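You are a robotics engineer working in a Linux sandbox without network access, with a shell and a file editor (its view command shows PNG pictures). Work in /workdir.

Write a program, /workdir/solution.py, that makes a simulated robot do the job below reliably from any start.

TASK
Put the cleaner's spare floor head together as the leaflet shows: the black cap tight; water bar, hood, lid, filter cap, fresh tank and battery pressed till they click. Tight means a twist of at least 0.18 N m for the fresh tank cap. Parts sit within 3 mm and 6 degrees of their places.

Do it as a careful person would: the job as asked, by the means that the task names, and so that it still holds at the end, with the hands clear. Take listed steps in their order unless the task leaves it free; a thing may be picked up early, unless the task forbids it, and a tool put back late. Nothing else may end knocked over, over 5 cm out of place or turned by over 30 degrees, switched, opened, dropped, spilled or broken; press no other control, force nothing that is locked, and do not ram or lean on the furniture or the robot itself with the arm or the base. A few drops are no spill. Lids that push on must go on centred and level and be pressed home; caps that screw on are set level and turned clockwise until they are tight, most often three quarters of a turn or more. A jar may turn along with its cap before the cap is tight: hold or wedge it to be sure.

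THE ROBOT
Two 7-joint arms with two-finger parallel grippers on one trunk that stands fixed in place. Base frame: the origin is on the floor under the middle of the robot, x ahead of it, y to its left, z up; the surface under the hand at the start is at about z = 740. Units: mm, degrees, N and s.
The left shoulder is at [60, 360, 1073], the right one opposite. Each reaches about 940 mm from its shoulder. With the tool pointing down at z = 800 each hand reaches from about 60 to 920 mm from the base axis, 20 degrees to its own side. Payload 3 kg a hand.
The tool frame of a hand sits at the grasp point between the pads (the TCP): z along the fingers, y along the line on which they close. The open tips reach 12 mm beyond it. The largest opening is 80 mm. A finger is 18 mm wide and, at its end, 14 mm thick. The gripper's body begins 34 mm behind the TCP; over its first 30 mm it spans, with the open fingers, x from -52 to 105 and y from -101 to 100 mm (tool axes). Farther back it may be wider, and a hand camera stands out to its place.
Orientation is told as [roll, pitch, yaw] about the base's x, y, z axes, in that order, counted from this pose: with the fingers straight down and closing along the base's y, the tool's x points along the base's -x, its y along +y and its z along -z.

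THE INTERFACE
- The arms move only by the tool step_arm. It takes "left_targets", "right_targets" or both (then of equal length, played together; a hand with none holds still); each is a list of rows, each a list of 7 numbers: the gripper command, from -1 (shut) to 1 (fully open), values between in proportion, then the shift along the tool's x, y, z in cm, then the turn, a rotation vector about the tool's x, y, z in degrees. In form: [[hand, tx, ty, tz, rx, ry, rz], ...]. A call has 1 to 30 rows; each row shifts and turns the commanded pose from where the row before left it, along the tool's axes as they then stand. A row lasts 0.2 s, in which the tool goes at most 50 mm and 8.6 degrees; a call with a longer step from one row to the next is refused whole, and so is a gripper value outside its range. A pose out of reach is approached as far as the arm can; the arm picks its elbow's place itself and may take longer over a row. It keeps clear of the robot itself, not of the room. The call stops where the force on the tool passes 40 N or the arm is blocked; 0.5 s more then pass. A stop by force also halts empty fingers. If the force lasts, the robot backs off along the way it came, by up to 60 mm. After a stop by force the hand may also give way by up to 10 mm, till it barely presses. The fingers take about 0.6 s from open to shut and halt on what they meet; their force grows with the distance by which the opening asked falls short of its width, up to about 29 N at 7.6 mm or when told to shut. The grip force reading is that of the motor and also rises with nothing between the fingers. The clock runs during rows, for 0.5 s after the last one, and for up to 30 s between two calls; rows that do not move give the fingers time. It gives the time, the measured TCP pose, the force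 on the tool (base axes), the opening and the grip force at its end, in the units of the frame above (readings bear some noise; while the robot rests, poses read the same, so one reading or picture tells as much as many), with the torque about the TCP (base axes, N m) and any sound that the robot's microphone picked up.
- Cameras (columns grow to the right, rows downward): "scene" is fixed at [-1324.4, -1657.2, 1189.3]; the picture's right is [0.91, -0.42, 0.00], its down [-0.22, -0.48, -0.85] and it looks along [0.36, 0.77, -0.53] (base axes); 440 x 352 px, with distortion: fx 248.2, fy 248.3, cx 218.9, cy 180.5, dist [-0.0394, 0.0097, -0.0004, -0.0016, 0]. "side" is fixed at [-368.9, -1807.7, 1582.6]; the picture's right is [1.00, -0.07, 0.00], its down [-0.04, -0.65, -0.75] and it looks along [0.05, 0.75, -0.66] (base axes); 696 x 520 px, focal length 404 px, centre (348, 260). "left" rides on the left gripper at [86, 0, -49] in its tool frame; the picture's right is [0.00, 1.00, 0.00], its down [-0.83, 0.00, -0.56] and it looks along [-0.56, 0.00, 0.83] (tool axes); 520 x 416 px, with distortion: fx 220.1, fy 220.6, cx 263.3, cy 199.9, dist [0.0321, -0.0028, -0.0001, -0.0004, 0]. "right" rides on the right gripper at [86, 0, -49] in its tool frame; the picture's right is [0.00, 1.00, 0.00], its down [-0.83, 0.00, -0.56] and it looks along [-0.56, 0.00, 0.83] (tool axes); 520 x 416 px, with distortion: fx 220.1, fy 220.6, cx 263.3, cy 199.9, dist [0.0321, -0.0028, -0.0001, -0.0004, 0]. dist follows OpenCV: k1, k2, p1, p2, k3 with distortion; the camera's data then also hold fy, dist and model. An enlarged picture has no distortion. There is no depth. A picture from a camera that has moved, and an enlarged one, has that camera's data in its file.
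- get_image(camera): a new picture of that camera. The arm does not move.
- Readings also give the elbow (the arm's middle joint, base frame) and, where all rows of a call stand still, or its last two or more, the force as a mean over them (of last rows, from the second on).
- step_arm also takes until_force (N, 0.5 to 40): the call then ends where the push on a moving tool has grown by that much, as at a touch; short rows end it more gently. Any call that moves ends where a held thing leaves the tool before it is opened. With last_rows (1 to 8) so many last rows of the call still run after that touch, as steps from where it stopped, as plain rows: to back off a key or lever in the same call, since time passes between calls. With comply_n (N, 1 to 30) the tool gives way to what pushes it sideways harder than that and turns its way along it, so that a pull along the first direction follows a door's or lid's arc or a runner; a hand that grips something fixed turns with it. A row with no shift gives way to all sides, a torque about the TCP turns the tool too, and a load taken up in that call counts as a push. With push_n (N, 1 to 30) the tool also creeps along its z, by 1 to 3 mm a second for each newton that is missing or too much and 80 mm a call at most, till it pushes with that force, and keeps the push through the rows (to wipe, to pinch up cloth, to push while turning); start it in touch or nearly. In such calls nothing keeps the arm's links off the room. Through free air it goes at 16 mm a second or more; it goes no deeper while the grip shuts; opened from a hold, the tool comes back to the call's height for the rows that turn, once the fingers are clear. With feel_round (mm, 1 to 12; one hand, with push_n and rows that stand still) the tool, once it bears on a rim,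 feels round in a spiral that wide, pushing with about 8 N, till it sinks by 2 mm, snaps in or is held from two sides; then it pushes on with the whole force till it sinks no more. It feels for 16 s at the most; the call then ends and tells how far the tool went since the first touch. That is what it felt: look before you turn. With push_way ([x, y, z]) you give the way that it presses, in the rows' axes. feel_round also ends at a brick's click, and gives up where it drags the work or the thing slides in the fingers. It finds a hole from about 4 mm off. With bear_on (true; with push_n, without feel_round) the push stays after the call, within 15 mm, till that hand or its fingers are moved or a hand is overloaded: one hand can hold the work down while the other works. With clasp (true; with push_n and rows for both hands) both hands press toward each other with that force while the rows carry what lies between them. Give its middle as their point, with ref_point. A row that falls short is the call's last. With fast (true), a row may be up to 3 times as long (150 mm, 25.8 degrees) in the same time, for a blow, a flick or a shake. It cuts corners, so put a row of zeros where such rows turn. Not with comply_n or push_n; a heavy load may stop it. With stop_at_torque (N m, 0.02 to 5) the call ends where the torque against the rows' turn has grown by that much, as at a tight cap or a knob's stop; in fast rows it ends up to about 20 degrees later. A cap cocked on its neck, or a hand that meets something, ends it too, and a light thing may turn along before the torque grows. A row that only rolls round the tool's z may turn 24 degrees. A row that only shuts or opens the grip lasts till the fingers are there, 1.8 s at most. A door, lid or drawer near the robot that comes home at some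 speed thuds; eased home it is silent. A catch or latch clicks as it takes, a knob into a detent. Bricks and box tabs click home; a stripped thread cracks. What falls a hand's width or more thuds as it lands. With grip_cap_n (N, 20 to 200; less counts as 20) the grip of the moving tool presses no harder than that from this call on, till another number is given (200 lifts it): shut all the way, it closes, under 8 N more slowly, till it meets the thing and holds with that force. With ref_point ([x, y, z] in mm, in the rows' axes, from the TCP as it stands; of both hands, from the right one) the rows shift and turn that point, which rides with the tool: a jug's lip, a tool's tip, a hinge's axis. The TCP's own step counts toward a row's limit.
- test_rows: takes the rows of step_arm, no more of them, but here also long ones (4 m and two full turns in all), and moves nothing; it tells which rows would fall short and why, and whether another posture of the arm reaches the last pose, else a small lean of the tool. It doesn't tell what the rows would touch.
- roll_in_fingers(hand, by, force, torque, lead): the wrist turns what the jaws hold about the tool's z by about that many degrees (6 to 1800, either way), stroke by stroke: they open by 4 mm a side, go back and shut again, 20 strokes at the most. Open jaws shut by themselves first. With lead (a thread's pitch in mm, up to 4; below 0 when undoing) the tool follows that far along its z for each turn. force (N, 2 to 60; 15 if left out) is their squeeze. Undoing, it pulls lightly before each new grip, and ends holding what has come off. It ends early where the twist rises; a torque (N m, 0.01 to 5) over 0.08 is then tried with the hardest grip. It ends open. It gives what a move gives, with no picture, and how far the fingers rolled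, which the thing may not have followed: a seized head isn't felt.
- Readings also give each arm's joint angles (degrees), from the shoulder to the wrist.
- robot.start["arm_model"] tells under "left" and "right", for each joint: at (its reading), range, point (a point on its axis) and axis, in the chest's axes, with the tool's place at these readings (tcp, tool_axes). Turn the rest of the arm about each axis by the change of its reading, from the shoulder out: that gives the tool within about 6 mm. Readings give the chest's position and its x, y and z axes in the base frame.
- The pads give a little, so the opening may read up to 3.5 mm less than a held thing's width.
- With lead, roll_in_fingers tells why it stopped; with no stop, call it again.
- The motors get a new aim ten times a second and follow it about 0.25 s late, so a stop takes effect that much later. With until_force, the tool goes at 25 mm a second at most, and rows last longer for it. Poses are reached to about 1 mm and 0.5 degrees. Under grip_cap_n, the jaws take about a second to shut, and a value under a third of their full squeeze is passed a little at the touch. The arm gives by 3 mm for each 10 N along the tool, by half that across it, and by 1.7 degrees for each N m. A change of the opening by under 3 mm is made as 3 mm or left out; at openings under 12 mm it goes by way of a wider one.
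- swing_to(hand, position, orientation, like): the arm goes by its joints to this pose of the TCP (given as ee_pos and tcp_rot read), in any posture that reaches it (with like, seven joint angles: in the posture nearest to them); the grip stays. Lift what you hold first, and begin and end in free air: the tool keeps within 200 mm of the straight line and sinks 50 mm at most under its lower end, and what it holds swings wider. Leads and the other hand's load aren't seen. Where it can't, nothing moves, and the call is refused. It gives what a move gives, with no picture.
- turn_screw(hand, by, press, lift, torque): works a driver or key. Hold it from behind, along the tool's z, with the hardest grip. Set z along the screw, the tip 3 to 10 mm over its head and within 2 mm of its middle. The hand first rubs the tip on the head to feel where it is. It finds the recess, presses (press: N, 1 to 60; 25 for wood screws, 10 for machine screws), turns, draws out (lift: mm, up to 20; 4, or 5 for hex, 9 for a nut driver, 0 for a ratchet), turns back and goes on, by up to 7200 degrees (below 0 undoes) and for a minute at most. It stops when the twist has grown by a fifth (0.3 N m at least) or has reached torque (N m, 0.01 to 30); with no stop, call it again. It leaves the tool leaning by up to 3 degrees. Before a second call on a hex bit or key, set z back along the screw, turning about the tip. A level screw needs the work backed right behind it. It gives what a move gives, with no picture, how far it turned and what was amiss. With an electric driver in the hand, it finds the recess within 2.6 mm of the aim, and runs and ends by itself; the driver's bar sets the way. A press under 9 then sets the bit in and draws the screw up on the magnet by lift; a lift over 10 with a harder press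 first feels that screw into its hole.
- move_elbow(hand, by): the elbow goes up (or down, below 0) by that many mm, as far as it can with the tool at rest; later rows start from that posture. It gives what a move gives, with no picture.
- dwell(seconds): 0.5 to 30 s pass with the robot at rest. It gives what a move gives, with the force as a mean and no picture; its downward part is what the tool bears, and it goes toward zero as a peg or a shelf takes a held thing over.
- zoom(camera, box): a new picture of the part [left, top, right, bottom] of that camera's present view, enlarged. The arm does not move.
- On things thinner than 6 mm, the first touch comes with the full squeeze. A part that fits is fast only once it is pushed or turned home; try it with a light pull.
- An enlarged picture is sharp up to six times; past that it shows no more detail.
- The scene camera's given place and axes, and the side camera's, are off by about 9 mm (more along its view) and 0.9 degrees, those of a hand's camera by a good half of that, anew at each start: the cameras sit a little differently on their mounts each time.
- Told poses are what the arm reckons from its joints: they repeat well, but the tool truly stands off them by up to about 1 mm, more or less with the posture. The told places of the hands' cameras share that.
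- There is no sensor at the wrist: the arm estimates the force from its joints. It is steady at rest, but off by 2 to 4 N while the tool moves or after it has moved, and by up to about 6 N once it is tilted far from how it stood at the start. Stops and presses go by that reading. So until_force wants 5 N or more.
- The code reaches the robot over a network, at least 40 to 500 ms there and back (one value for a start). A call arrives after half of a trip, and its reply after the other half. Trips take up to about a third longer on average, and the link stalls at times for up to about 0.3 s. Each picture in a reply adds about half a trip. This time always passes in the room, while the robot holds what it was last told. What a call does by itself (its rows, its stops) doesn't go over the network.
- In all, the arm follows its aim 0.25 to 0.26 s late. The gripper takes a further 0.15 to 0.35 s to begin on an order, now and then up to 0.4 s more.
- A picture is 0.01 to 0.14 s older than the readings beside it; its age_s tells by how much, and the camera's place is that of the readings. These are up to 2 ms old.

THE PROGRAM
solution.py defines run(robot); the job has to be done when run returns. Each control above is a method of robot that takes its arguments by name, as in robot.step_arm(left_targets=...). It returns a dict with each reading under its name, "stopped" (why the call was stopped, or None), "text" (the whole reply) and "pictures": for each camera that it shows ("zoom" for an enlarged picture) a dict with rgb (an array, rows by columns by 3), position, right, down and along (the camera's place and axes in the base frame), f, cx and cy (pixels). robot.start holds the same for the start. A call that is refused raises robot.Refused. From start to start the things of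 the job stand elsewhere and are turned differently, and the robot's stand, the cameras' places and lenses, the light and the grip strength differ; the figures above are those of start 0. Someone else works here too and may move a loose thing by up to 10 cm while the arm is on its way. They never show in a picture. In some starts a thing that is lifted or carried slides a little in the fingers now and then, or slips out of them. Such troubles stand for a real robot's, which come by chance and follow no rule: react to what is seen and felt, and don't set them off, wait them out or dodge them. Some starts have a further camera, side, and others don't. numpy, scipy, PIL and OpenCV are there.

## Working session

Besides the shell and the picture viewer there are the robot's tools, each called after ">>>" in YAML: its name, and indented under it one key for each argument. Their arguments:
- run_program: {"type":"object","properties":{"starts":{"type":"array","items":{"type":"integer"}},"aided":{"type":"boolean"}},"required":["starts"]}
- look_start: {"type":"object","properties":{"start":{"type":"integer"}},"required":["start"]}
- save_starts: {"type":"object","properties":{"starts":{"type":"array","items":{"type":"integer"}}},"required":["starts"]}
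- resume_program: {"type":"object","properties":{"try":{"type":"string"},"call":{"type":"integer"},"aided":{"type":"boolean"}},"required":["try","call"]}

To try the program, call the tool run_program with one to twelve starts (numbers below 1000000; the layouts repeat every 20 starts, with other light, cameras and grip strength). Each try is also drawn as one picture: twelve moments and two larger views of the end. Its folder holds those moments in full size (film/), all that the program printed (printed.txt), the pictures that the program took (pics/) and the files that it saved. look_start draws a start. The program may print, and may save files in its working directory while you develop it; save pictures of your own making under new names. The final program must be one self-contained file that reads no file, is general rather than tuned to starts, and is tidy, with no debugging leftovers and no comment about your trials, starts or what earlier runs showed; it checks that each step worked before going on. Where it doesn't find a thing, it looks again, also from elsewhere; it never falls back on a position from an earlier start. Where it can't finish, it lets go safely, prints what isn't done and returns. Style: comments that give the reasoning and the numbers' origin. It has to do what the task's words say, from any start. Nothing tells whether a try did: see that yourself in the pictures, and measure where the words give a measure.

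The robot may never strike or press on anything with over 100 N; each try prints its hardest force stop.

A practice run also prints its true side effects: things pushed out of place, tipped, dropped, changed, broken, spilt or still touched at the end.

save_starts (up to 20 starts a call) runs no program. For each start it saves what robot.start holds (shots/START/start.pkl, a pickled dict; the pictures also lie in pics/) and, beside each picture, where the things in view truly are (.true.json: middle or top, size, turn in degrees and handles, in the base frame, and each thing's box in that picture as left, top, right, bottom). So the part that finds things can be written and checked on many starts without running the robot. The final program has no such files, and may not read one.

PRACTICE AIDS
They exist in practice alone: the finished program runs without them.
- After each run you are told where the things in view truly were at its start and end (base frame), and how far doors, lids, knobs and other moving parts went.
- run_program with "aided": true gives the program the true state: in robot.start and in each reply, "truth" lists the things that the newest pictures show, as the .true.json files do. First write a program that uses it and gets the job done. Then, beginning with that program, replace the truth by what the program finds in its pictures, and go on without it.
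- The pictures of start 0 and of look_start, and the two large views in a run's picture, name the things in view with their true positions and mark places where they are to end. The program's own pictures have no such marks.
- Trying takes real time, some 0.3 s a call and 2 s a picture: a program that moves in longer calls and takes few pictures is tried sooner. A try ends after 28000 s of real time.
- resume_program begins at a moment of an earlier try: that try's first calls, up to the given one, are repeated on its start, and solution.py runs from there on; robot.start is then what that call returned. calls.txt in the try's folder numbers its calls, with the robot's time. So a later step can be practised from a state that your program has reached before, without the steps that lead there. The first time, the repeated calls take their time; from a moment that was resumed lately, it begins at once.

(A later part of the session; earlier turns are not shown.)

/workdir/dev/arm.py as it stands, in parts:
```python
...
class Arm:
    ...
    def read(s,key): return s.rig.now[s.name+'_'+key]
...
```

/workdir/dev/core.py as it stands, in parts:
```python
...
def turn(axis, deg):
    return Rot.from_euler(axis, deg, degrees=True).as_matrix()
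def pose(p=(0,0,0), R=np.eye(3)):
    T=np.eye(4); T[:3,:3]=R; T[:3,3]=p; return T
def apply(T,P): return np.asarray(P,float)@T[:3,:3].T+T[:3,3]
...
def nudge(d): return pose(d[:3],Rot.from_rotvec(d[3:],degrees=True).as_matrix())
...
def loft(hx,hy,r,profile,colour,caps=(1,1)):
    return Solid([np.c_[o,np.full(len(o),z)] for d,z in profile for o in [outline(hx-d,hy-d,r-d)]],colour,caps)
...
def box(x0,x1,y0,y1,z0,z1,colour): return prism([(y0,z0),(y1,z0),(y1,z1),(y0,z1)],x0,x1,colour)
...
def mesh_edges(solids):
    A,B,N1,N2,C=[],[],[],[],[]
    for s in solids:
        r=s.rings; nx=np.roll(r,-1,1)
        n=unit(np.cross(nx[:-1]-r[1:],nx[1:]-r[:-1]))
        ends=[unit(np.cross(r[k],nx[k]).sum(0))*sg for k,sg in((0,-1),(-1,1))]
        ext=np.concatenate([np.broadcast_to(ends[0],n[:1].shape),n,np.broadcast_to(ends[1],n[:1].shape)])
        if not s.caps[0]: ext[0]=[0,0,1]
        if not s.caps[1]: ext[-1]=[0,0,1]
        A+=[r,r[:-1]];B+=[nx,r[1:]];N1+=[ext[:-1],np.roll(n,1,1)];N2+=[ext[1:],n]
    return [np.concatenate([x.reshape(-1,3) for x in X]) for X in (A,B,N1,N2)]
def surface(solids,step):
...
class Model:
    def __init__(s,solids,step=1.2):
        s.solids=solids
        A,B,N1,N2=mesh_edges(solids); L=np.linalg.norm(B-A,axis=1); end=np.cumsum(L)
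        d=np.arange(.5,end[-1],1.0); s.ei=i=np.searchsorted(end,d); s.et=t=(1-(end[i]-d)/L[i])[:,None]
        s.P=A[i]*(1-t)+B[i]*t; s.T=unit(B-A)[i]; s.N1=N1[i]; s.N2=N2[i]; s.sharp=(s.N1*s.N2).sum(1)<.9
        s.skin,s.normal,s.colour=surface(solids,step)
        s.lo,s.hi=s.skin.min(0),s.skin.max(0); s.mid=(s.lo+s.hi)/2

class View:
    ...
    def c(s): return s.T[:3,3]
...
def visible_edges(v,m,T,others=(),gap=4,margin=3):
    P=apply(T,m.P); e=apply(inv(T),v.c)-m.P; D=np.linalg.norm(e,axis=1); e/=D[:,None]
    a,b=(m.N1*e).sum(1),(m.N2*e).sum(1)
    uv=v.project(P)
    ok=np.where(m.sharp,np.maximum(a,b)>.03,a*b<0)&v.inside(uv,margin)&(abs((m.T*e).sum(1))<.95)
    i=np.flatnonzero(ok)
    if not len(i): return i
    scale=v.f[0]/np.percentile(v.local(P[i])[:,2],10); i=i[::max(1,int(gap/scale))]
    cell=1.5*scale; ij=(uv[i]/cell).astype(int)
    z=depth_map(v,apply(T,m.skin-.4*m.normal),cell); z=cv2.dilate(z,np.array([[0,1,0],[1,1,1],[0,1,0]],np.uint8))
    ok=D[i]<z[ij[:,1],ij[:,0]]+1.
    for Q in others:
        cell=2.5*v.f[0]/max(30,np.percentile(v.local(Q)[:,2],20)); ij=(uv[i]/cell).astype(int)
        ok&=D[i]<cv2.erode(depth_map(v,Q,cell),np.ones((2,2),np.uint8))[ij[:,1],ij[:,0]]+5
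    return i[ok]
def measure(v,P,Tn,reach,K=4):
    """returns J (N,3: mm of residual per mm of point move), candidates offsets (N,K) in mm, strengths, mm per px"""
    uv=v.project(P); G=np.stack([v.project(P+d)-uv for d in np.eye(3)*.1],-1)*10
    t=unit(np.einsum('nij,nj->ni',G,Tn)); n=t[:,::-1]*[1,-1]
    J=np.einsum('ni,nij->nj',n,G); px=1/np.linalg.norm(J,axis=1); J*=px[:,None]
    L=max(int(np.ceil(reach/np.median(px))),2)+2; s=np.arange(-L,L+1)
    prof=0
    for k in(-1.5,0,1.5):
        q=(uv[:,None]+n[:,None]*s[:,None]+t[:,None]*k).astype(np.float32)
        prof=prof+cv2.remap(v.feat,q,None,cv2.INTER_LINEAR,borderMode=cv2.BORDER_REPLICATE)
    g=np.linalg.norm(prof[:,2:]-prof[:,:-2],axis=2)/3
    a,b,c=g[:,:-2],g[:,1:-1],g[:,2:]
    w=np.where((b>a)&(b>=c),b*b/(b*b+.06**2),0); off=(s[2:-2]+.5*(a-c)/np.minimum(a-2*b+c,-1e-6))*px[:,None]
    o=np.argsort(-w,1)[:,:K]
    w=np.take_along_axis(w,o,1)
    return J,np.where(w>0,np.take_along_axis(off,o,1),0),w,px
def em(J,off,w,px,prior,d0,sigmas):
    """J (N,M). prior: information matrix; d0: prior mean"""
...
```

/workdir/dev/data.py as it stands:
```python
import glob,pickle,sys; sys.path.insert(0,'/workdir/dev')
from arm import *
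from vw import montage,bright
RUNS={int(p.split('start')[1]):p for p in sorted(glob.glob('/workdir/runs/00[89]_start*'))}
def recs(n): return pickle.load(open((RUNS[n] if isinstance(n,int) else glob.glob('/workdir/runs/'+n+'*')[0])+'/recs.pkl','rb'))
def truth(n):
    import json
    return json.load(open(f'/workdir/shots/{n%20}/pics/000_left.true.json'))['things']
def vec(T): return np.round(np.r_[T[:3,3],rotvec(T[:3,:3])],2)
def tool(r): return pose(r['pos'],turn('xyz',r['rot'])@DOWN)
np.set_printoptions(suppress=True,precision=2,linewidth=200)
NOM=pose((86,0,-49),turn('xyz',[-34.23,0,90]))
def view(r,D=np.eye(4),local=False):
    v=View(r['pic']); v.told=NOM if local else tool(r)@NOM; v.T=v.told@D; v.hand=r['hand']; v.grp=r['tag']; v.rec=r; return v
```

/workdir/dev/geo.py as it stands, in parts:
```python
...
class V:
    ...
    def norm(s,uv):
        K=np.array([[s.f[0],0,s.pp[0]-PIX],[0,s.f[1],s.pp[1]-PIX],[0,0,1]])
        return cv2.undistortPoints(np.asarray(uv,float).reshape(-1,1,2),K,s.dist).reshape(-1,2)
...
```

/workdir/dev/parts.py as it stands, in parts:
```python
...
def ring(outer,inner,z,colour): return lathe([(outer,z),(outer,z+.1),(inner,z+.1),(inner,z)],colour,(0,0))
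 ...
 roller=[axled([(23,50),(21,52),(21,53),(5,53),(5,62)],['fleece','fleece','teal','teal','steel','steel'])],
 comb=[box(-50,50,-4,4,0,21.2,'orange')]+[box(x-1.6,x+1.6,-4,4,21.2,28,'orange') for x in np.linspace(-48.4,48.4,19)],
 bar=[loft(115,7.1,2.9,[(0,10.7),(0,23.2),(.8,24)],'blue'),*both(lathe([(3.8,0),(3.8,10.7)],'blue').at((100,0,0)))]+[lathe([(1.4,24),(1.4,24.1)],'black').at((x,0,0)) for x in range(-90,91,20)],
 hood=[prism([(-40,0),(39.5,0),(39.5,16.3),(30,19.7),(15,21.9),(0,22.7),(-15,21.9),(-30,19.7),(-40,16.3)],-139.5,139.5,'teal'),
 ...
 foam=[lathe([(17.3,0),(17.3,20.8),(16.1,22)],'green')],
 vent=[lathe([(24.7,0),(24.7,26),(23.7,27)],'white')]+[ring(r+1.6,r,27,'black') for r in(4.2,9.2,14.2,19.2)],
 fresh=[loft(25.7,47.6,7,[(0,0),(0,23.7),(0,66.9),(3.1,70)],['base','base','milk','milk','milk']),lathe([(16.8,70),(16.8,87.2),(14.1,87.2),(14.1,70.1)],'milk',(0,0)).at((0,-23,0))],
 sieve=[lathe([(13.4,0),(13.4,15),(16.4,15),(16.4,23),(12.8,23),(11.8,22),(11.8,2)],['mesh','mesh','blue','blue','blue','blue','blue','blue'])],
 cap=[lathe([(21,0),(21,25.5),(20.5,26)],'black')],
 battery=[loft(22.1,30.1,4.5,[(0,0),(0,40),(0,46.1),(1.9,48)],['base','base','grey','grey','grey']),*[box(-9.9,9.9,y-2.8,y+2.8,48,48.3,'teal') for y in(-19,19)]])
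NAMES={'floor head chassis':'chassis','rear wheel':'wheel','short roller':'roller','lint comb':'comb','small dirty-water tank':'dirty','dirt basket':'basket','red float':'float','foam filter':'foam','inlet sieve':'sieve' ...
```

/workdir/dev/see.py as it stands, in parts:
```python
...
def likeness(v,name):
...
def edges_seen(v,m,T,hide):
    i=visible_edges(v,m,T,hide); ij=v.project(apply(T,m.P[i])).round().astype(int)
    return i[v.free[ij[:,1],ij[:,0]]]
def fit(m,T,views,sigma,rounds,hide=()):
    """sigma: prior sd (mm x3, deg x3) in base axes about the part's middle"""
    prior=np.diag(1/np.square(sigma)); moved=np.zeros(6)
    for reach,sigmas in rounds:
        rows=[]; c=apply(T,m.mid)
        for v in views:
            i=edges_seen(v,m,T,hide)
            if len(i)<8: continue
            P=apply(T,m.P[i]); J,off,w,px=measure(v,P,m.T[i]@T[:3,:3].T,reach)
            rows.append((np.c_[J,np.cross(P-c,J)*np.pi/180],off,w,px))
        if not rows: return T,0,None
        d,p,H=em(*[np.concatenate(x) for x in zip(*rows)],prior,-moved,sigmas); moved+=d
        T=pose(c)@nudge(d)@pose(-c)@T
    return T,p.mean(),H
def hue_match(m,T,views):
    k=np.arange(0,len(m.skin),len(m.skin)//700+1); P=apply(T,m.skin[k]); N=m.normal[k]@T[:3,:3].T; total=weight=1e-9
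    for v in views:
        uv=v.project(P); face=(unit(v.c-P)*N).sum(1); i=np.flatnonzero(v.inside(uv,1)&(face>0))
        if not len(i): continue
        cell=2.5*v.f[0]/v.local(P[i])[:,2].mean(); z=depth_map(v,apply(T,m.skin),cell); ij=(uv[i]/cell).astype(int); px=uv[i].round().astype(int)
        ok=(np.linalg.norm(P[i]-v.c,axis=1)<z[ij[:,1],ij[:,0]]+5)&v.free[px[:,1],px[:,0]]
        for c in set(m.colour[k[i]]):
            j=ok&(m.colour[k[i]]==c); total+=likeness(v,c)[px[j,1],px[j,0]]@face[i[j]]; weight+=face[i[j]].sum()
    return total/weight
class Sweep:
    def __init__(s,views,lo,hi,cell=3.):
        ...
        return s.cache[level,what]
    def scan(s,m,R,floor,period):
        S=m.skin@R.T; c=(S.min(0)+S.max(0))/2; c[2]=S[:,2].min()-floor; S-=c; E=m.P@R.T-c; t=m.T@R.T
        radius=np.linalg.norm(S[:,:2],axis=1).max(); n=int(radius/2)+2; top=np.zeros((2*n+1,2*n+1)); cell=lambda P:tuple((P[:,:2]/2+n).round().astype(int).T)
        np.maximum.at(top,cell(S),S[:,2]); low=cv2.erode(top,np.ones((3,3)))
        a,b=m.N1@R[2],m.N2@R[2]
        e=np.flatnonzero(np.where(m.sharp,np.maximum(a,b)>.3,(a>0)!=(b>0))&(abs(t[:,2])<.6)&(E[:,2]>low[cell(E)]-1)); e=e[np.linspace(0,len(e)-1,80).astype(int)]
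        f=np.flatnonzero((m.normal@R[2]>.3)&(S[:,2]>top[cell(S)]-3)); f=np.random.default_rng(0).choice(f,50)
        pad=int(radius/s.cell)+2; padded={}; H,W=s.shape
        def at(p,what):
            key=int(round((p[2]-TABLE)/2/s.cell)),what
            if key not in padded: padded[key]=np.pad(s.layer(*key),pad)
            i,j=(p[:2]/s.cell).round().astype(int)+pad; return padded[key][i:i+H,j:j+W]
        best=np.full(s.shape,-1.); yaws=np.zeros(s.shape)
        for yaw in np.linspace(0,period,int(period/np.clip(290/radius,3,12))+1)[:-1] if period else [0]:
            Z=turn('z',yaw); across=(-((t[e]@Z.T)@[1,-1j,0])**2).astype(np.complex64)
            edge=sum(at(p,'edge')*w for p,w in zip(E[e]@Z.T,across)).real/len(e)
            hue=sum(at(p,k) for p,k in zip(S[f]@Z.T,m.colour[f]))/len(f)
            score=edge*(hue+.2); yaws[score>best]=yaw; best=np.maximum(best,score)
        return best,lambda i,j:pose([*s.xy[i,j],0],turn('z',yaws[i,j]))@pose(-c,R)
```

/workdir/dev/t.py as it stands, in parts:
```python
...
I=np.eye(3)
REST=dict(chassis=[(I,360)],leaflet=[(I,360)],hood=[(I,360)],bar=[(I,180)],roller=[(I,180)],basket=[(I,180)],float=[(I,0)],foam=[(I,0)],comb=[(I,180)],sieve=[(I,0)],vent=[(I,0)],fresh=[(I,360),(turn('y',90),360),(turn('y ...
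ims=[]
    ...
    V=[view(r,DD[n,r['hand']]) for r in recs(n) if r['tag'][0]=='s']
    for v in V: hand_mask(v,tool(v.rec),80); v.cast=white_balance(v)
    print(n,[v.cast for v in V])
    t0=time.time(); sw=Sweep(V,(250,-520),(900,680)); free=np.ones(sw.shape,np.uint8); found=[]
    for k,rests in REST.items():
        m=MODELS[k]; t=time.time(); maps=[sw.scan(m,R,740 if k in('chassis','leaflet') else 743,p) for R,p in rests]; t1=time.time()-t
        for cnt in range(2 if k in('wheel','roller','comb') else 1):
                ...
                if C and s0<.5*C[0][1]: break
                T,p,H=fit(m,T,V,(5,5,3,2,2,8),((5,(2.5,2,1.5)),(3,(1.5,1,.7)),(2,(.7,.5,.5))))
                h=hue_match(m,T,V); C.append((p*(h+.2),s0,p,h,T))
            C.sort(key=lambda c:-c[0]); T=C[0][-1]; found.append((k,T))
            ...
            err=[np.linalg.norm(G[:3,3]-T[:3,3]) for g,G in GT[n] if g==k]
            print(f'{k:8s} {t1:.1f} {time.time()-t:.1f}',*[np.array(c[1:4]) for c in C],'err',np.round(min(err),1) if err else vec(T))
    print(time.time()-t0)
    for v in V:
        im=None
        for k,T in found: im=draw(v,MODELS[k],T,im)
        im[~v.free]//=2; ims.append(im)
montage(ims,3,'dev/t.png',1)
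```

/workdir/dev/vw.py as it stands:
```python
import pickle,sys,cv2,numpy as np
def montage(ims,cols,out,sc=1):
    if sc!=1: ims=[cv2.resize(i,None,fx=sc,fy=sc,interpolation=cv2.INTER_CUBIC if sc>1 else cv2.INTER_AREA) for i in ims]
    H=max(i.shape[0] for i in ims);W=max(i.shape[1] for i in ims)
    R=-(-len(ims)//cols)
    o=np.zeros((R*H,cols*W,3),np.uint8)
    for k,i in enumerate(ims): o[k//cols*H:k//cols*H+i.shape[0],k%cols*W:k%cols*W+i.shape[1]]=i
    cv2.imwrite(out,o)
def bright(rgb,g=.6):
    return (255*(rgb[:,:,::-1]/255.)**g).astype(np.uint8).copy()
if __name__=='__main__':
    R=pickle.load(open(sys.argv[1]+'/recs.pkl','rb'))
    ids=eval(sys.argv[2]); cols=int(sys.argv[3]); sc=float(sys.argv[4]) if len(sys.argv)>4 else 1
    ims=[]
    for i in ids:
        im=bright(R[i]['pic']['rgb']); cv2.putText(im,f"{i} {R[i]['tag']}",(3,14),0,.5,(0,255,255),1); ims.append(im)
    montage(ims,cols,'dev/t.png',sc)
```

View /workdir/dev/t.png

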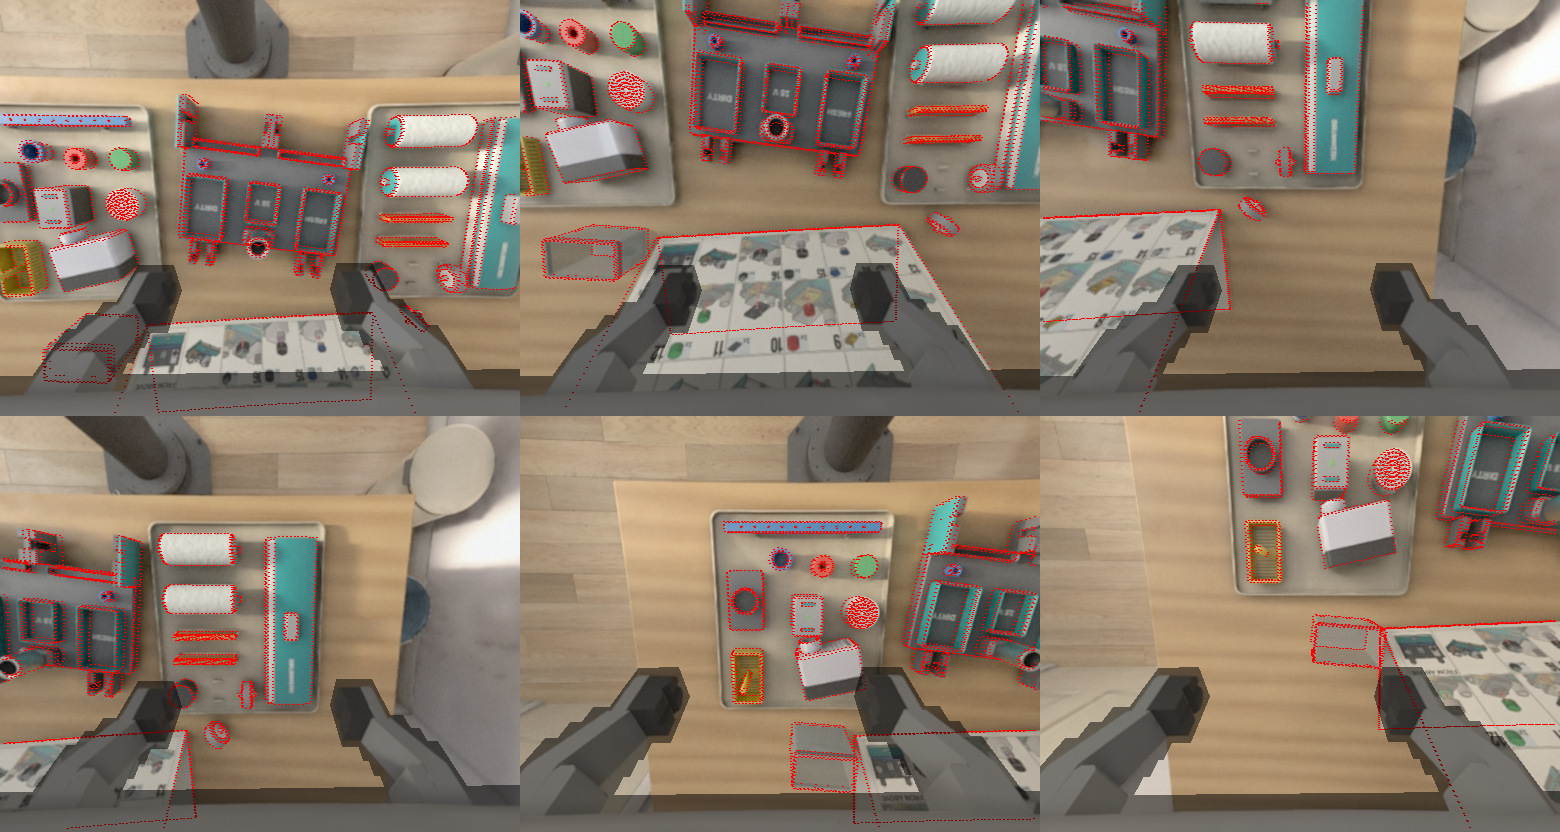

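```bash
cd /workdir; python3 - <<'EOF'
s=open('dev/parts.py').read()
s=s.replace("loft(25.7,47.6,7,[(0,0),(0,23.7),(0,66.9),(3.1,70)],['base','base','milk','milk','milk'])","loft(25.7,47.6,7,[(0,0),(0,23.7)],'base'),loft(25.7,47.6,7,[(0,23.7),(0,66.9),(3.1,70)],'milk',(0,1))")
s=s.replace("loft(22.1,30.1,4.5,[(0,0),(0,40),(0,46.1),(1.9,48)],['base','base','grey','grey','grey'])","loft(22.1,30.1,4.5,[(0,0),(0,40)],'base'),loft(22.1,30.1,4.5,[(0,40),(0,46.1),(1.9,48)],'grey',(0,1))")
open('dev/parts.py','w').write(s)
s=open('dev/core.py').read()
s=s.replace("s.solids=solids\n","s.solids=solids; s.step=step\n").replace("cell=1.5*scale; ij","cell=1.25*m.step*scale; ij")
open('dev/core.py','w').write(s)
s=open('dev/t.py').read()
s=s.replace("""            print(f'{k:8s} {t1:.1f} {time.time()-t:.1f}',*[np.array(c[1:4]) for c in C],'err',np.round(min(err),1) if err else vec(T))""",
"""            ST.setdefault(k,[]).append([*C[0][:4],max([c[0] for c in C if np.linalg.norm(c[-1][:3,3]-T[:3,3])>15]+[0])/C[0][0] if cnt or k not in('wheel','roller','comb') else 0])
            if err and min(err)>3.5: print(n,f'{k:8s}',*[np.array(c[1:4]) for c in C],'err',np.round(min(err),1),vec(T))""")
s=s.replace("    print(n,[v.cast for v in V])\n","").replace("    print(time.time()-t0)\n","    OUT[n]=found\n").replace("ims=[]\n","ims=[];ST={};OUT={}\n").replace("    for v in V:\n        im=None","    for v in (V[3],V[5]):\n        im=None").replace("ims.append(im)","ims.append(im[:330,60:460])").replace("montage(ims,3,'dev/t.png',1)","montage(ims,6,'dev/t.png',.85)\nfor k,a in ST.items(): print(f'{k:8s}',np.min(a,0)[:4],np.median(a,0)[:4],np.max(a,0)[4].round(2))\npickle.dump(OUT,open('dev/found.pkl','wb'))")
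open('dev/t.py','w').write(s)
EOF
time python3 dev/t.py "RUNS"
```

```text
101 comb     [0.19 0.38 0.81] [0.13 0.38 0.69] [0.16 0.35 0.64] err 3.5 [559.41 312.08 743.44   0.22   0.17  89.66]
103 hood     [0.44 0.47 0.67] [0.62 0.41 0.63] [0.45 0.39 0.59] err 15.1 [517.05 550.12 745.22  -0.43  -0.58  -0.25]
104 wheel    [0.2  0.34 0.67] [0.19 0.31 0.56] [0.21 0.27 0.6 ] err 6.7 [681.39 424.21 762.33  -0.05  -0.02 133.19]
105 chassis  [0.45 0.31 0.67] [0.26 0.22 0.55] err 4.6 [512.58  97.2  732.59   1.     1.4  -95.78]
105 wheel    [0.19 0.34 0.58] [0.17 0.24 0.58] [0.2  0.16 0.17] err 7.2 [737.58 473.87 762.54   0.61  -0.32 113.37]
106 comb     [0.12 0.56 0.86] [0.15 0.55 0.79] [0.14 0.42 0.68] err 3.9 [465.24 358.15 743.53   1.88   3.64  90.54]
107 chassis  [0.42 0.32 0.61] [0.23 0.28 0.49] [0.23 0.23 0.38] err 5.0 [425.72 132.72 732.24   1.76   0.05  -5.27]
107 comb     [0.15 0.46 0.89] [0.16 0.48 0.76] [0.13 0.36 0.71] err 6.6 [649.72 512.56 743.     0.55  -0.26  51.33]
107 comb     [0.16 0.48 0.76] [0.12 0.47 0.75] [0.11 0.47 0.66] err 4.9 [506.16 491.8  746.6    2.35  -0.34   0.23]
108 comb     [0.15 0.55 0.77] [0.17 0.48 0.75] [0.12 0.45 0.66] err 8.1 [467.58 316.72 742.11   1.21   1.07  89.99]
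109 comb     [0.11 0.45 0.75] [0.13 0.43 0.76] [0.11 0.39 0.66] err 9.1 [510.62 418.08 744.51  -0.54  -0.11  89.  ]
111 hood     [0.4  0.48 0.65] [0.58 0.43 0.63] [0.45 0.41 0.59] err 19.6 [521.54 550.16 746.04  -1.     1.29   0.27]
115 lid      [0.49 0.48 0.66] err 3.9 [ 475.33 -251.91  747.01    0.45    0.01   89.97]
116 comb     [0.14 0.45 0.76] [0.15 0.44 0.77] [0.16 0.36 0.64] err 6.3 [519.04 302.78 744.61  -0.23  -1.48  89.2 ]
117 hood     [0.4  0.43 0.65] [0.58 0.4  0.63] [0.45 0.39 0.6 ] err 18.9 [473.63 552.44 746.86  -0.76   0.83   0.19]
117 comb     [0.11 0.43 0.88] [0.1  0.44 0.82] [0.1  0.37 0.75] err 4.1 [469.24 411.19 746.87   2.2    1.69  90.11]
117 comb     [0.1  0.44 0.82] [0.08 0.38 0.68] [0.06 0.34 0.56] err 4.4 [512.09 412.77 747.86   1.06  -0.7   88.99]
119 roller   [0.26 0.27 0.58] [0.21 0.26 0.57] [0.19 0.28 0.46] err 597.1 [ 709.55 -268.52  768.59    0.15   -0.61    5.51]
119 roller   [0.19 0.28 0.46] [0.15 0.29 0.34] [0.16 0.25 0.33] err 585.6 [ 622.91 -272.99  765.46    0.19   -0.05    1.94]
119 comb     [0.11 0.39 0.75] [0.12 0.38 0.76] [0.09 0.34 0.59] err 6.3 [662.21 315.16 744.64  -1.35  -0.78  90.41]
119 lid      [0.12 0.25 0.49] [0.1  0.14 0.54] [0.13 0.26 0.15] err 39.5 [ 628.43 -367.03  743.28   -0.92   -0.76   90.93]
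119 wheel    [0.32 0.2  0.32] [0.24 0.16 0.36] [0.25 0.14 0.3 ] err 473.2 [353.13  81.79 766.41  -0.    -0.45  14.49]
119 wheel    [0.23 0.29 0.6 ] [0.22 0.19 0.24] [0.25 0.14 0.3 ] err 8.5 [792.1  392.24 763.28   0.55  -0.44  97.22]
chassis  [0.26 0.42 0.3  0.61] [0.34 0.45 0.37 0.7 ] 0.39
leaflet  [0.14 0.13 0.31 0.25] [0.51 0.16 0.62 0.62] 0.95
hood     [0.37 0.4  0.42 0.65] [0.47 0.67 0.52 0.73] 0.89
bar      [0.43 0.56 0.39 0.82] [0.65 0.72 0.61 0.88] 0.89
roller   [0.18 0.19 0.27 0.46] [0.66 0.51 0.65 0.85] 0.84
basket   [0.39 0.6  0.38 0.64] [0.48 0.66 0.49 0.75] 0.67
float    [0.54 0.54 0.48 0.9 ] [0.64 0.62 0.57 0.92] 0.0
foam     [0.58 0.75 0.54 0.88] [0.66 0.82 0.6  0.9 ] 0.0
comb     [0.34 0.1  0.35 0.75] [0.46 0.15 0.45 0.8 ] 0.97
sieve    [0.41 0.71 0.41 0.66] [0.54 0.77 0.51 0.82] 0.0
vent     [0.27 0.32 0.4  0.42] [0.37 0.43 0.53 0.5 ] 0.61
fresh    [0.13 0.14 0.21 0.44] [0.53 0.5  0.56 0.73] 0.93
battery  [0.13 0.14 0.19 0.46] [0.46 0.46 0.61 0.55] 0.93
lid      [0.17 0.12 0.25 0.49] [0.43 0.49 0.47 0.73] 0.58
dirty    [0.24 0.2  0.24 0.31] [0.4  0.4  0.44 0.73] 0.84
cap      [0.4  0.43 0.61 0.38] [0.47 0.47 0.68 0.53] 0.0
wheel    [0.1  0.15 0.2  0.32] [0.49 0.22 0.57 0.67] 0.79
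real	3m20.032s
user	3m35.677s
sys	0m0.787s
```

View /workdir/dev/t.png

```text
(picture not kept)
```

```bash
cd /workdir; python3 - <<'EOF'
s=open('dev/see.py').read()
a=s.index("def fit("); b=s.index("def hue_match")
s=s[:a]+'''def balance(tangents):
    group=np.argmax(abs(tangents),1); w=1/np.sqrt(np.bincount(group)[group]+10.); return w/w.sum()
def scatter(J,off,w,weight,sigma,reach,tol):
    k=slice(None,None,len(J)//600+1); J,off,w,weight=J[k],off[k],w[k],weight[k]/weight[k].sum()
    s=np.arange(-reach-tol,reach+tol,tol/3); table=(w[...,None]*np.exp(-((off[...,None]-s)/tol)**2/2)).max(1)
    rng=np.random.default_rng(0); D=np.zeros((20,6))
    for spread in(1,.5,.25,.1):
        D=np.r_[D,D[rng.integers(20,size=1500)]+rng.normal(size=(1500,6))*sigma*spread]
        i=np.clip(((D@J.T-s[0])*3/tol+.5).astype(int),0,len(s)-1)
        D=D[np.argsort(.004*((D/sigma)**2).sum(1)-table[np.arange(len(J)),i]@weight)[:20]]
    return D[0]
def fit(m,T,views,sigma,reach,fine,hide=()):
    """sigma: prior sd (mm x3, deg x3) in base axes about the part's middle"""
    sigma=np.array(sigma,float); prior=np.diag(1/sigma**2); moved=np.zeros(6); tol=max(reach/8,1.5*fine)
    for k,r in enumerate((reach,2.5*tol,3*fine)):
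        rows=[]; c=apply(T,m.mid)
        for v in views:
            i=edges_seen(v,m,T,hide)
            if len(i)<8: continue
            P=apply(T,m.P[i]); J,off,w,px=measure(v,P,m.T[i]@T[:3,:3].T,r)
            rows.append((np.c_[J,np.cross(P-c,J)*np.pi/180],off,w,px,m.T[i]))
        if not rows: return T,0
        J,off,w,px,t=[np.concatenate(x) for x in zip(*rows)]
        if k==0: d=scatter(J,off,w,balance(t),sigma,reach,tol)
        else: d,p,H=em(J,off,w,px,prior,-moved,np.linspace(r/3,fine,4))
        moved+=d; T=pose(c)@nudge(d)@pose(-c)@T
    return T,p@balance(t)
'''+s[b:]
s=s.replace("def scan(s,m,R,floor,period):","def scan(s,m,R,floor,period,middle=0):")
s=s.replace("&(E[:,2]>low[cell(E)]-1)); e=e[np.linspace(0,len(e)-1,80).astype(int)]","&(E[:,2]>low[cell(E)]-1)&(E[:,2]<floor+130)); e=e[np.searchsorted(np.cumsum(balance(t[e])),np.linspace(.005,.995,90))]")
s=s.replace("&(S[:,2]>top[cell(S)]-3))","&(S[:,2]>top[cell(S)]-3-m.step)&(S[:,2]<floor+130))")
s=s.replace("for yaw in np.linspace(0,period,int(period/np.clip(290/radius,3,12))+1)[:-1] if period else [0]:","for yaw in middle+period*np.linspace(-.5,.5,int(period/np.clip(290/radius,3,12))+1,False):")
open('dev/see.py','w').write(s)
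s=open('dev/core.py').read()
s=s.replace("def measure(v,P,Tn,reach,K=4):","def measure(v,P,Tn,reach,K=10):").replace("""    o=np.argsort(-w,1)[:,:K]
""","""    w,off=[np.pad(x,((0,0),(0,K))) for x in(w,off)]; o=np.argsort(-w,1)[:,:K]
""")
open('dev/core.py','w').write(s)
s=open('dev/t.py').read()
s=s.replace("leaflet=[(I,360)]","leaflet=[(I,100)]").replace("740 if k in('chassis','leaflet') else 743,p)","{'chassis':748,'leaflet':740}.get(k,743),p,-90 if k=='leaflet' else 0)")
s=s.replace("T,p,H=fit(m,T,V,(5,5,3,2,2,8),((5,(2.5,2,1.5)),(3,(1.5,1,.7)),(2,(.7,.5,.5))))","T,p=fit(m,T,V,(3,3,2,1.5,1.5,min(10,300/np.linalg.norm(m.hi-m.mid))),8,.6)").replace("C.append((p*(h+.2),","C.append((p*(h+.2)*s0**.5,")
s=s.replace("min(err)>3.5","min(err)>3")
open('dev/t.py','w').write(s)
EOF
time python3 dev/t.py "RUNS"
```

```text
100 chassis  [0.5  0.43 0.7 ] err 3.9 [528.26 105.61 739.88  -0.23  -0.42 -96.98]
100 hood     [0.67 0.47 0.6 ] [0.43 0.39 0.55] [0.42 0.37 0.58] err 5.3 [553.04 502.52 739.47  -0.58   1.27 179.85]
101 chassis  [0.52 0.49 0.75] err 4.0 [517.99  59.34 739.95   0.24   0.09   2.42]
102 chassis  [0.49 0.51 0.75] [0.25 0.31 0.62] err 3.9 [475.66 152.4  739.83  -0.1    0.41  98.74]
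103 chassis  [0.48 0.49 0.72] [0.24 0.31 0.61] err 4.0 [499.59 144.47 739.94  -0.33   0.21  97.51]
103 comb     [0.1  0.52 0.78] [0.08 0.48 0.66] [0.08 0.46 0.68] err 3.8 [561.27 405.34 745.06  -0.17  -0.28 -90.05]
104 chassis  [0.49 0.5  0.67] err 4.1 [461.03  93.1  740.03  -0.18  -0.24 -92.7 ]
104 comb     [0.1  0.51 0.82] [0.09 0.43 0.73] [0.09 0.46 0.65] err 5.4 [517.81 353.97 742.56   0.02   0.2  -90.21]
104 comb     [0.09 0.43 0.73] [0.08 0.43 0.79] [0.07 0.39 0.62] err 10.5 [558.37 350.34 738.66  -1.38  -0.52  88.97]
105 chassis  [0.46 0.44 0.75] err 4.2 [514.07  99.66 740.09  -0.09   0.15 -95.46]
106 chassis  [0.53 0.5  0.73] err 3.9 [458.02  93.47 739.78  -0.     0.18 -85.88]
106 comb     [0.09 0.55 0.85] [0.09 0.51 0.78] [0.09 0.46 0.65] err 3.5 [466.14 357.   744.37  -1.42   2.1  -89.61]
106 comb     [0.09 0.51 0.78] [0.09 0.46 0.65] [0.08 0.46 0.68] err 5.3 [508.61 354.24 744.5    0.56   0.89 -89.99]
107 chassis  [0.46 0.49 0.63] err 3.8 [429.43 133.25 739.74  -0.11  -0.04  -3.95]
107 comb     [0.15 0.51 0.73] [0.11 0.51 0.72] [0.1  0.48 0.59] err 3.1 [504.87 491.74 745.02   1.7    0.19  -0.79]
108 chassis  [0.47 0.53 0.74] err 3.2 [413.8   43.8  739.07  -0.06  -0.03   5.56]
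108 comb     [0.11 0.52 0.8 ] [0.1  0.49 0.7 ] [0.09 0.49 0.71] err 3.7 [509.71 307.15 741.12   0.26  -0.52 -90.36]
109 chassis  [0.54 0.51 0.69] err 3.9 [428.69 134.86 739.83   0.19  -0.1  -91.18]
111 chassis  [0.5  0.45 0.71] err 3.8 [447.07 158.34 739.57   0.26   0.03   3.62]
111 hood     [0.6  0.4  0.63] [0.37 0.42 0.61] [0.41 0.38 0.59] err 3.9 [500.79 552.38 741.22  -1.56   2.32 179.43]
111 comb     [0.08 0.42 0.79] [0.06 0.38 0.71] [0.06 0.37 0.71] err 3.9 [560.38 406.11 746.62  -0.5    0.61 -89.81]
111 sieve    [0.76 0.48 0.74] err 3.5 [ 408.82 -198.13  740.08   -0.65    0.37   -0.47]
113 chassis  [0.53 0.51 0.72] err 4.1 [445.29  -4.57 740.02   0.13   0.17 -88.09]
115 chassis  [0.54 0.51 0.71] err 3.9 [480.07 165.72 739.64  -0.31  -0.42 -90.25]
115 comb     [0.08 0.49 0.75] [0.09 0.45 0.67] [0.09 0.44 0.66] err 17.0 [517.94 425.94 743.04  -0.16  -0.08  89.98]
115 lid      [0.54 0.51 0.66] err 3.8 [ 475.38 -252.13  746.98   -0.11    0.29  -90.08]
116 chassis  [0.5  0.48 0.75] err 3.4 [478.24  48.41 739.39   0.04   0.07 -95.92]
117 comb     [0.07 0.42 0.8 ] [0.05 0.42 0.76] [0.05 0.38 0.68] err 5.2 [511.9  408.02 746.55  -0.54   1.17 -90.75]
117 sieve    [0.75 0.51 0.78] err 4.3 [ 343.6  -206.48  739.66   -0.61    0.31    0.19]
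119 chassis  [0.48 0.45 0.73] err 3.8 [618.28  44.55 739.73  -0.12  -0.39 -88.62]
119 hood     [0.36 0.37 0.61] [0.28 0.36 0.56] [0.26 0.37 0.54] err 29.8 [631.67 452.74 742.64   0.96  -0.11   0.  ]
119 roller   [0.28 0.32 0.6 ] [0.19 0.3  0.46] [0.2  0.26 0.5 ] err 610.3 [ 714.09 -281.02  766.83   -0.09    0.82    2.93]
119 roller   [0.19 0.3  0.46] [0.16 0.3  0.35] [0.16 0.27 0.38] err 585.7 [ 623.29 -273.08  765.32    0.07   -0.01    2.14]
119 comb     [0.04 0.3  0.36] [0.03 0.29 0.27] [0.03 0.22 0.33] err 48.3 [661.03 260.7  745.47   0.09  -1.08  87.96]
119 lid      [0.16 0.31 0.66] [0.12 0.28 0.53] [0.12 0.28 0.14] err 12.6 [ 590.29 -382.55  742.74    0.55   -0.69  -84.73]
chassis  [0.27 0.46 0.43 0.63] [0.32 0.5  0.49 0.73] 0.0
leaflet  [0.07 0.17 0.39 0.22] [0.28 0.28 0.65 0.63] 0.56
hood     [0.18 0.36 0.37 0.58] [0.34 0.64 0.51 0.66] 0.85
bar      [0.36 0.43 0.43 0.83] [0.55 0.64 0.63 0.88] 0.78
roller   [0.08 0.19 0.3  0.46] [0.49 0.53 0.67 0.85] 0.78
basket   [0.33 0.61 0.41 0.64] [0.42 0.67 0.52 0.75] 0.47
float    [0.47 0.54 0.51 0.9 ] [0.51 0.62 0.59 0.92] 0.0
foam     [0.53 0.75 0.57 0.88] [0.65 0.82 0.64 0.9 ] 0.0
comb     [0.04 0.04 0.3  0.36] [0.17 0.1  0.51 0.8 ] 0.99
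sieve    [0.4  0.7  0.48 0.66] [0.51 0.76 0.56 0.8 ] 0.0
vent     [0.19 0.32 0.47 0.41] [0.26 0.43 0.58 0.5 ] 0.41
fresh    [0.1  0.19 0.34 0.45] [0.37 0.47 0.59 0.73] 0.57
battery  [0.11 0.22 0.33 0.47] [0.33 0.48 0.63 0.55] 0.61
lid      [0.11 0.16 0.31 0.59] [0.33 0.51 0.49 0.73] 0.66
dirty    [0.13 0.25 0.41 0.31] [0.28 0.41 0.48 0.73] 0.71
cap      [0.27 0.43 0.62 0.37] [0.33 0.46 0.69 0.53] 0.0
wheel    [0.18 0.17 0.46 0.56] [0.24 0.21 0.59 0.69] 0.52
real	3m12.068s
user	4m17.171s
sys	0m0.662s
```

```bash
cd /workdir; python3 - <<'EOF'
s=open('dev/parts.py').read()
s=s.replace("comb=[box(-50,50,-4,4,0,21.2,'orange')]+[box(x-1.6,x+1.6,-4,4,21.2,28,'orange') for x in np.linspace(-48.4,48.4,19)]","comb=[box(-50,50,-4,4,0,28,'orange')]+[box(x-1.1,x+1.1,-4,4,21.2,28,'mark') for x in np.linspace(-45.7,45.7,18)]")
s=s.replace("(1.4,24.1)],'black')","(1.4,24.1)],'mark')").replace("ring(r+1.6,r,27,'black')","ring(r+1.6,r,27,'mark')")
open('dev/parts.py','w').write(s)
s=open('dev/core.py').read()
s=s.replace("A+=[r,r[:-1]];B+=","C+=[s.colours[0]=='mark']*((2*len(r)-1)*r.shape[1]);A+=[r,r[:-1]];B+=").replace("for X in (A,B,N1,N2)]","for X in (A,B,N1,N2)]+[np.array(C)]")
s=s.replace("A,B,N1,N2=mesh_edges(solids);","A,B,N1,N2,mark=mesh_edges(solids);").replace("s.skin,s.normal,s.colour=surface(solids,step)","s.mark=mark[i]; s.group=np.argmax(abs(s.T),1)+3*s.mark\n        s.skin,s.normal,s.colour=surface([x for x in solids if x.colours[0]!='mark'],step)")
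open('dev/core.py','w').write(s)
s=open('dev/see.py').read()
s=s.replace("def balance(tangents):\n    group=np.argmax(abs(tangents),1); w=","def balance(group):\n    w=").replace("off,w,px,m.T[i]))","off,w,px,m.group[i]))").replace("balance(t[e])","balance(m.group[e])").replace("&(abs(t[:,2])<.6)","&~m.mark&(abs(t[:,2])<.6)")
s=s.replace("total=weight=1e-9","seen={}").replace("total+=likeness(v,c)[px[j,1],px[j,0]]@face[i[j]]; weight+=face[i[j]].sum()","seen[c]=seen.get(c,0)+np.array([likeness(v,c)[px[j,1],px[j,0]]@face[i[j]],face[i[j]].sum()])")
s=s.replace("    return total/weight\n","    return sum(a/(b+1e-9)**.5 for a,b in seen.values())/(sum(b**.5 for a,b in seen.values())+1e-9)\n")
s=s.replace("np.clip(290/radius,3,12)","np.clip(230/radius,2,12)")
open('dev/see.py','w').write(s)
s=open('dev/t.py').read()
s=s.replace("if err and min(err)>3:","if (err and min(err)>3 and k!='chassis') or (k=='leaflet' and n==119):").replace("np.round(min(err),1)","np.round(min(err+[999]),1)")
s=s.replace("""                T,p=fit(m,T,V,(3,3,2,1.5,1.5,min(10,300/np.linalg.norm(m.hi-m.mid))),8,.6)
                h=hue_match(m,T,V); C.append((p*(h+.2)*s0**.5,s0,p,h,T))""","""                for T in ([T,T@pose(R=turn('z',180))] if k=='hood' else [T]):
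                    T,p=fit(m,T,V,(3,3,2,1.5,1.5,min(10,300/np.linalg.norm(m.hi-m.mid))),8,.6)
                    h=hue_match(m,T,V); C.append((p*(h+.2)*s0**.5,s0,p,h,T))""")
open('dev/t.py','w').write(s)
EOF
time python3 dev/t.py "[100,104,111,115,117,119]"
```

```text
111 sieve    [0.76 0.48 0.66] err 3.5 [ 408.82 -198.13  740.08   -0.65    0.37   -0.47]
115 comb     [0.28 0.57 0.85] [0.25 0.52 0.82] [0.23 0.51 0.75] err 3.9 [517.85 406.06 741.67  -0.1    0.42 -89.93]
115 comb     [0.23 0.58 0.85] [0.25 0.52 0.82] [0.21 0.47 0.72] err 4.0 [517.9  406.21 741.38  -0.02   0.24 -89.85]
115 lid      [0.54 0.51 0.66] err 3.8 [ 475.38 -252.13  746.98   -0.11    0.29  -90.08]
117 comb     [0.55 0.47 0.83] [0.53 0.47 0.79] [0.41 0.38 0.69] err 3.9 [511.77 409.01 745.25  -1.06   1.46 -90.5 ]
117 sieve    [0.75 0.51 0.73] err 4.3 [ 343.6  -206.48  739.66   -0.61    0.31    0.19]
119 leaflet  [0.19 0.37 0.26] [0.11 0.35 0.25] [0.13 0.3  0.18] err 999 [435.97 438.01 739.38   0.76   0.29 -89.6 ]
119 hood     [0.37 0.37 0.58] [0.28 0.36 0.52] [0.37 0.34 0.42] [0.26 0.37 0.42] [0.26 0.32 0.41] [0.28 0.32 0.35] err 29.9 [631.76 452.75 742.63   0.92  -0.04   0.06]
119 roller   [0.28 0.31 0.47] [0.2  0.27 0.48] [0.19 0.3  0.38] err 608.4 [ 713.64 -279.19  766.43   -0.05    0.32   -1.1 ]
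119 roller   [0.19 0.3  0.38] [0.16 0.3  0.28] [0.17 0.27 0.29] err 585.7 [ 623.26 -273.01  765.08    0.05    0.24    1.84]
119 comb     [0.58 0.44 0.75] [0.38 0.39 0.64] [0.42 0.34 0.63] err 3.3 [661.54 306.69 741.75   0.33   0.04 -89.85]
119 comb     [0.21 0.35 0.62] [0.27 0.26 0.2 ] [0.21 0.28 0.18] err 16.7 [660.34 325.58 742.19  -0.65   1.16 -90.19]
119 lid      [0.17 0.32 0.66] [0.12 0.26 0.51] [0.13 0.26 0.15] err 12.6 [ 590.28 -382.52  742.77    0.52   -0.72  -84.75]
119 wheel    [0.24 0.2  0.23] [0.19 0.18 0.34] [0.21 0.15 0.3 ] err 470.6 [352.73  86.59 764.74  -0.07   0.29  21.12]
chassis  [0.28 0.49 0.43 0.7 ] [0.3  0.51 0.45 0.72] 0.0
leaflet  [0.07 0.19 0.37 0.26] [0.26 0.29 0.61 0.63] 0.71
hood     [0.18 0.37 0.37 0.58] [0.37 0.64 0.5  0.72] 0.79
bar      [0.44 0.78 0.43 0.88] [0.59 0.81 0.59 0.9 ] 0.74
roller   [0.08 0.19 0.3  0.38] [0.44 0.51 0.61 0.75] 0.78
basket   [0.35 0.66 0.48 0.69] [0.49 0.71 0.54 0.83] 0.42
float    [0.47 0.54 0.51 0.9 ] [0.49 0.6  0.57 0.92] 0.0
foam     [0.53 0.75 0.57 0.88] [0.63 0.81 0.64 0.9 ] 0.0
comb     [0.13 0.21 0.35 0.62] [0.33 0.52 0.5  0.83] 0.94
sieve    [0.36 0.75 0.48 0.62] [0.41 0.77 0.53 0.68] 0.0
vent     [0.3  0.56 0.44 0.57] [0.38 0.67 0.52 0.69] 0.0
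fresh    [0.09 0.19 0.33 0.43] [0.42 0.52 0.61 0.68] 0.58
battery  [0.09 0.22 0.32 0.39] [0.29 0.46 0.6  0.5 ] 0.79
lid      [0.11 0.17 0.32 0.66] [0.32 0.52 0.48 0.7 ] 0.58
dirty    [0.14 0.29 0.42 0.39] [0.25 0.37 0.47 0.65] 0.58
cap      [0.27 0.44 0.62 0.39] [0.31 0.46 0.67 0.51] 0.0
wheel    [0.04 0.17 0.2  0.23] [0.21 0.2  0.51 0.66] 0.8
real	1m15.451s
user	1m39.837s
sys	0m0.450s
```

```bash
cd /workdir; python3 dev/vw.py runs/009_start119 "[i for i,r in enumerate(R) if r['tag'][:2]=='s6']" 3 1
```

```text
(no output)
```

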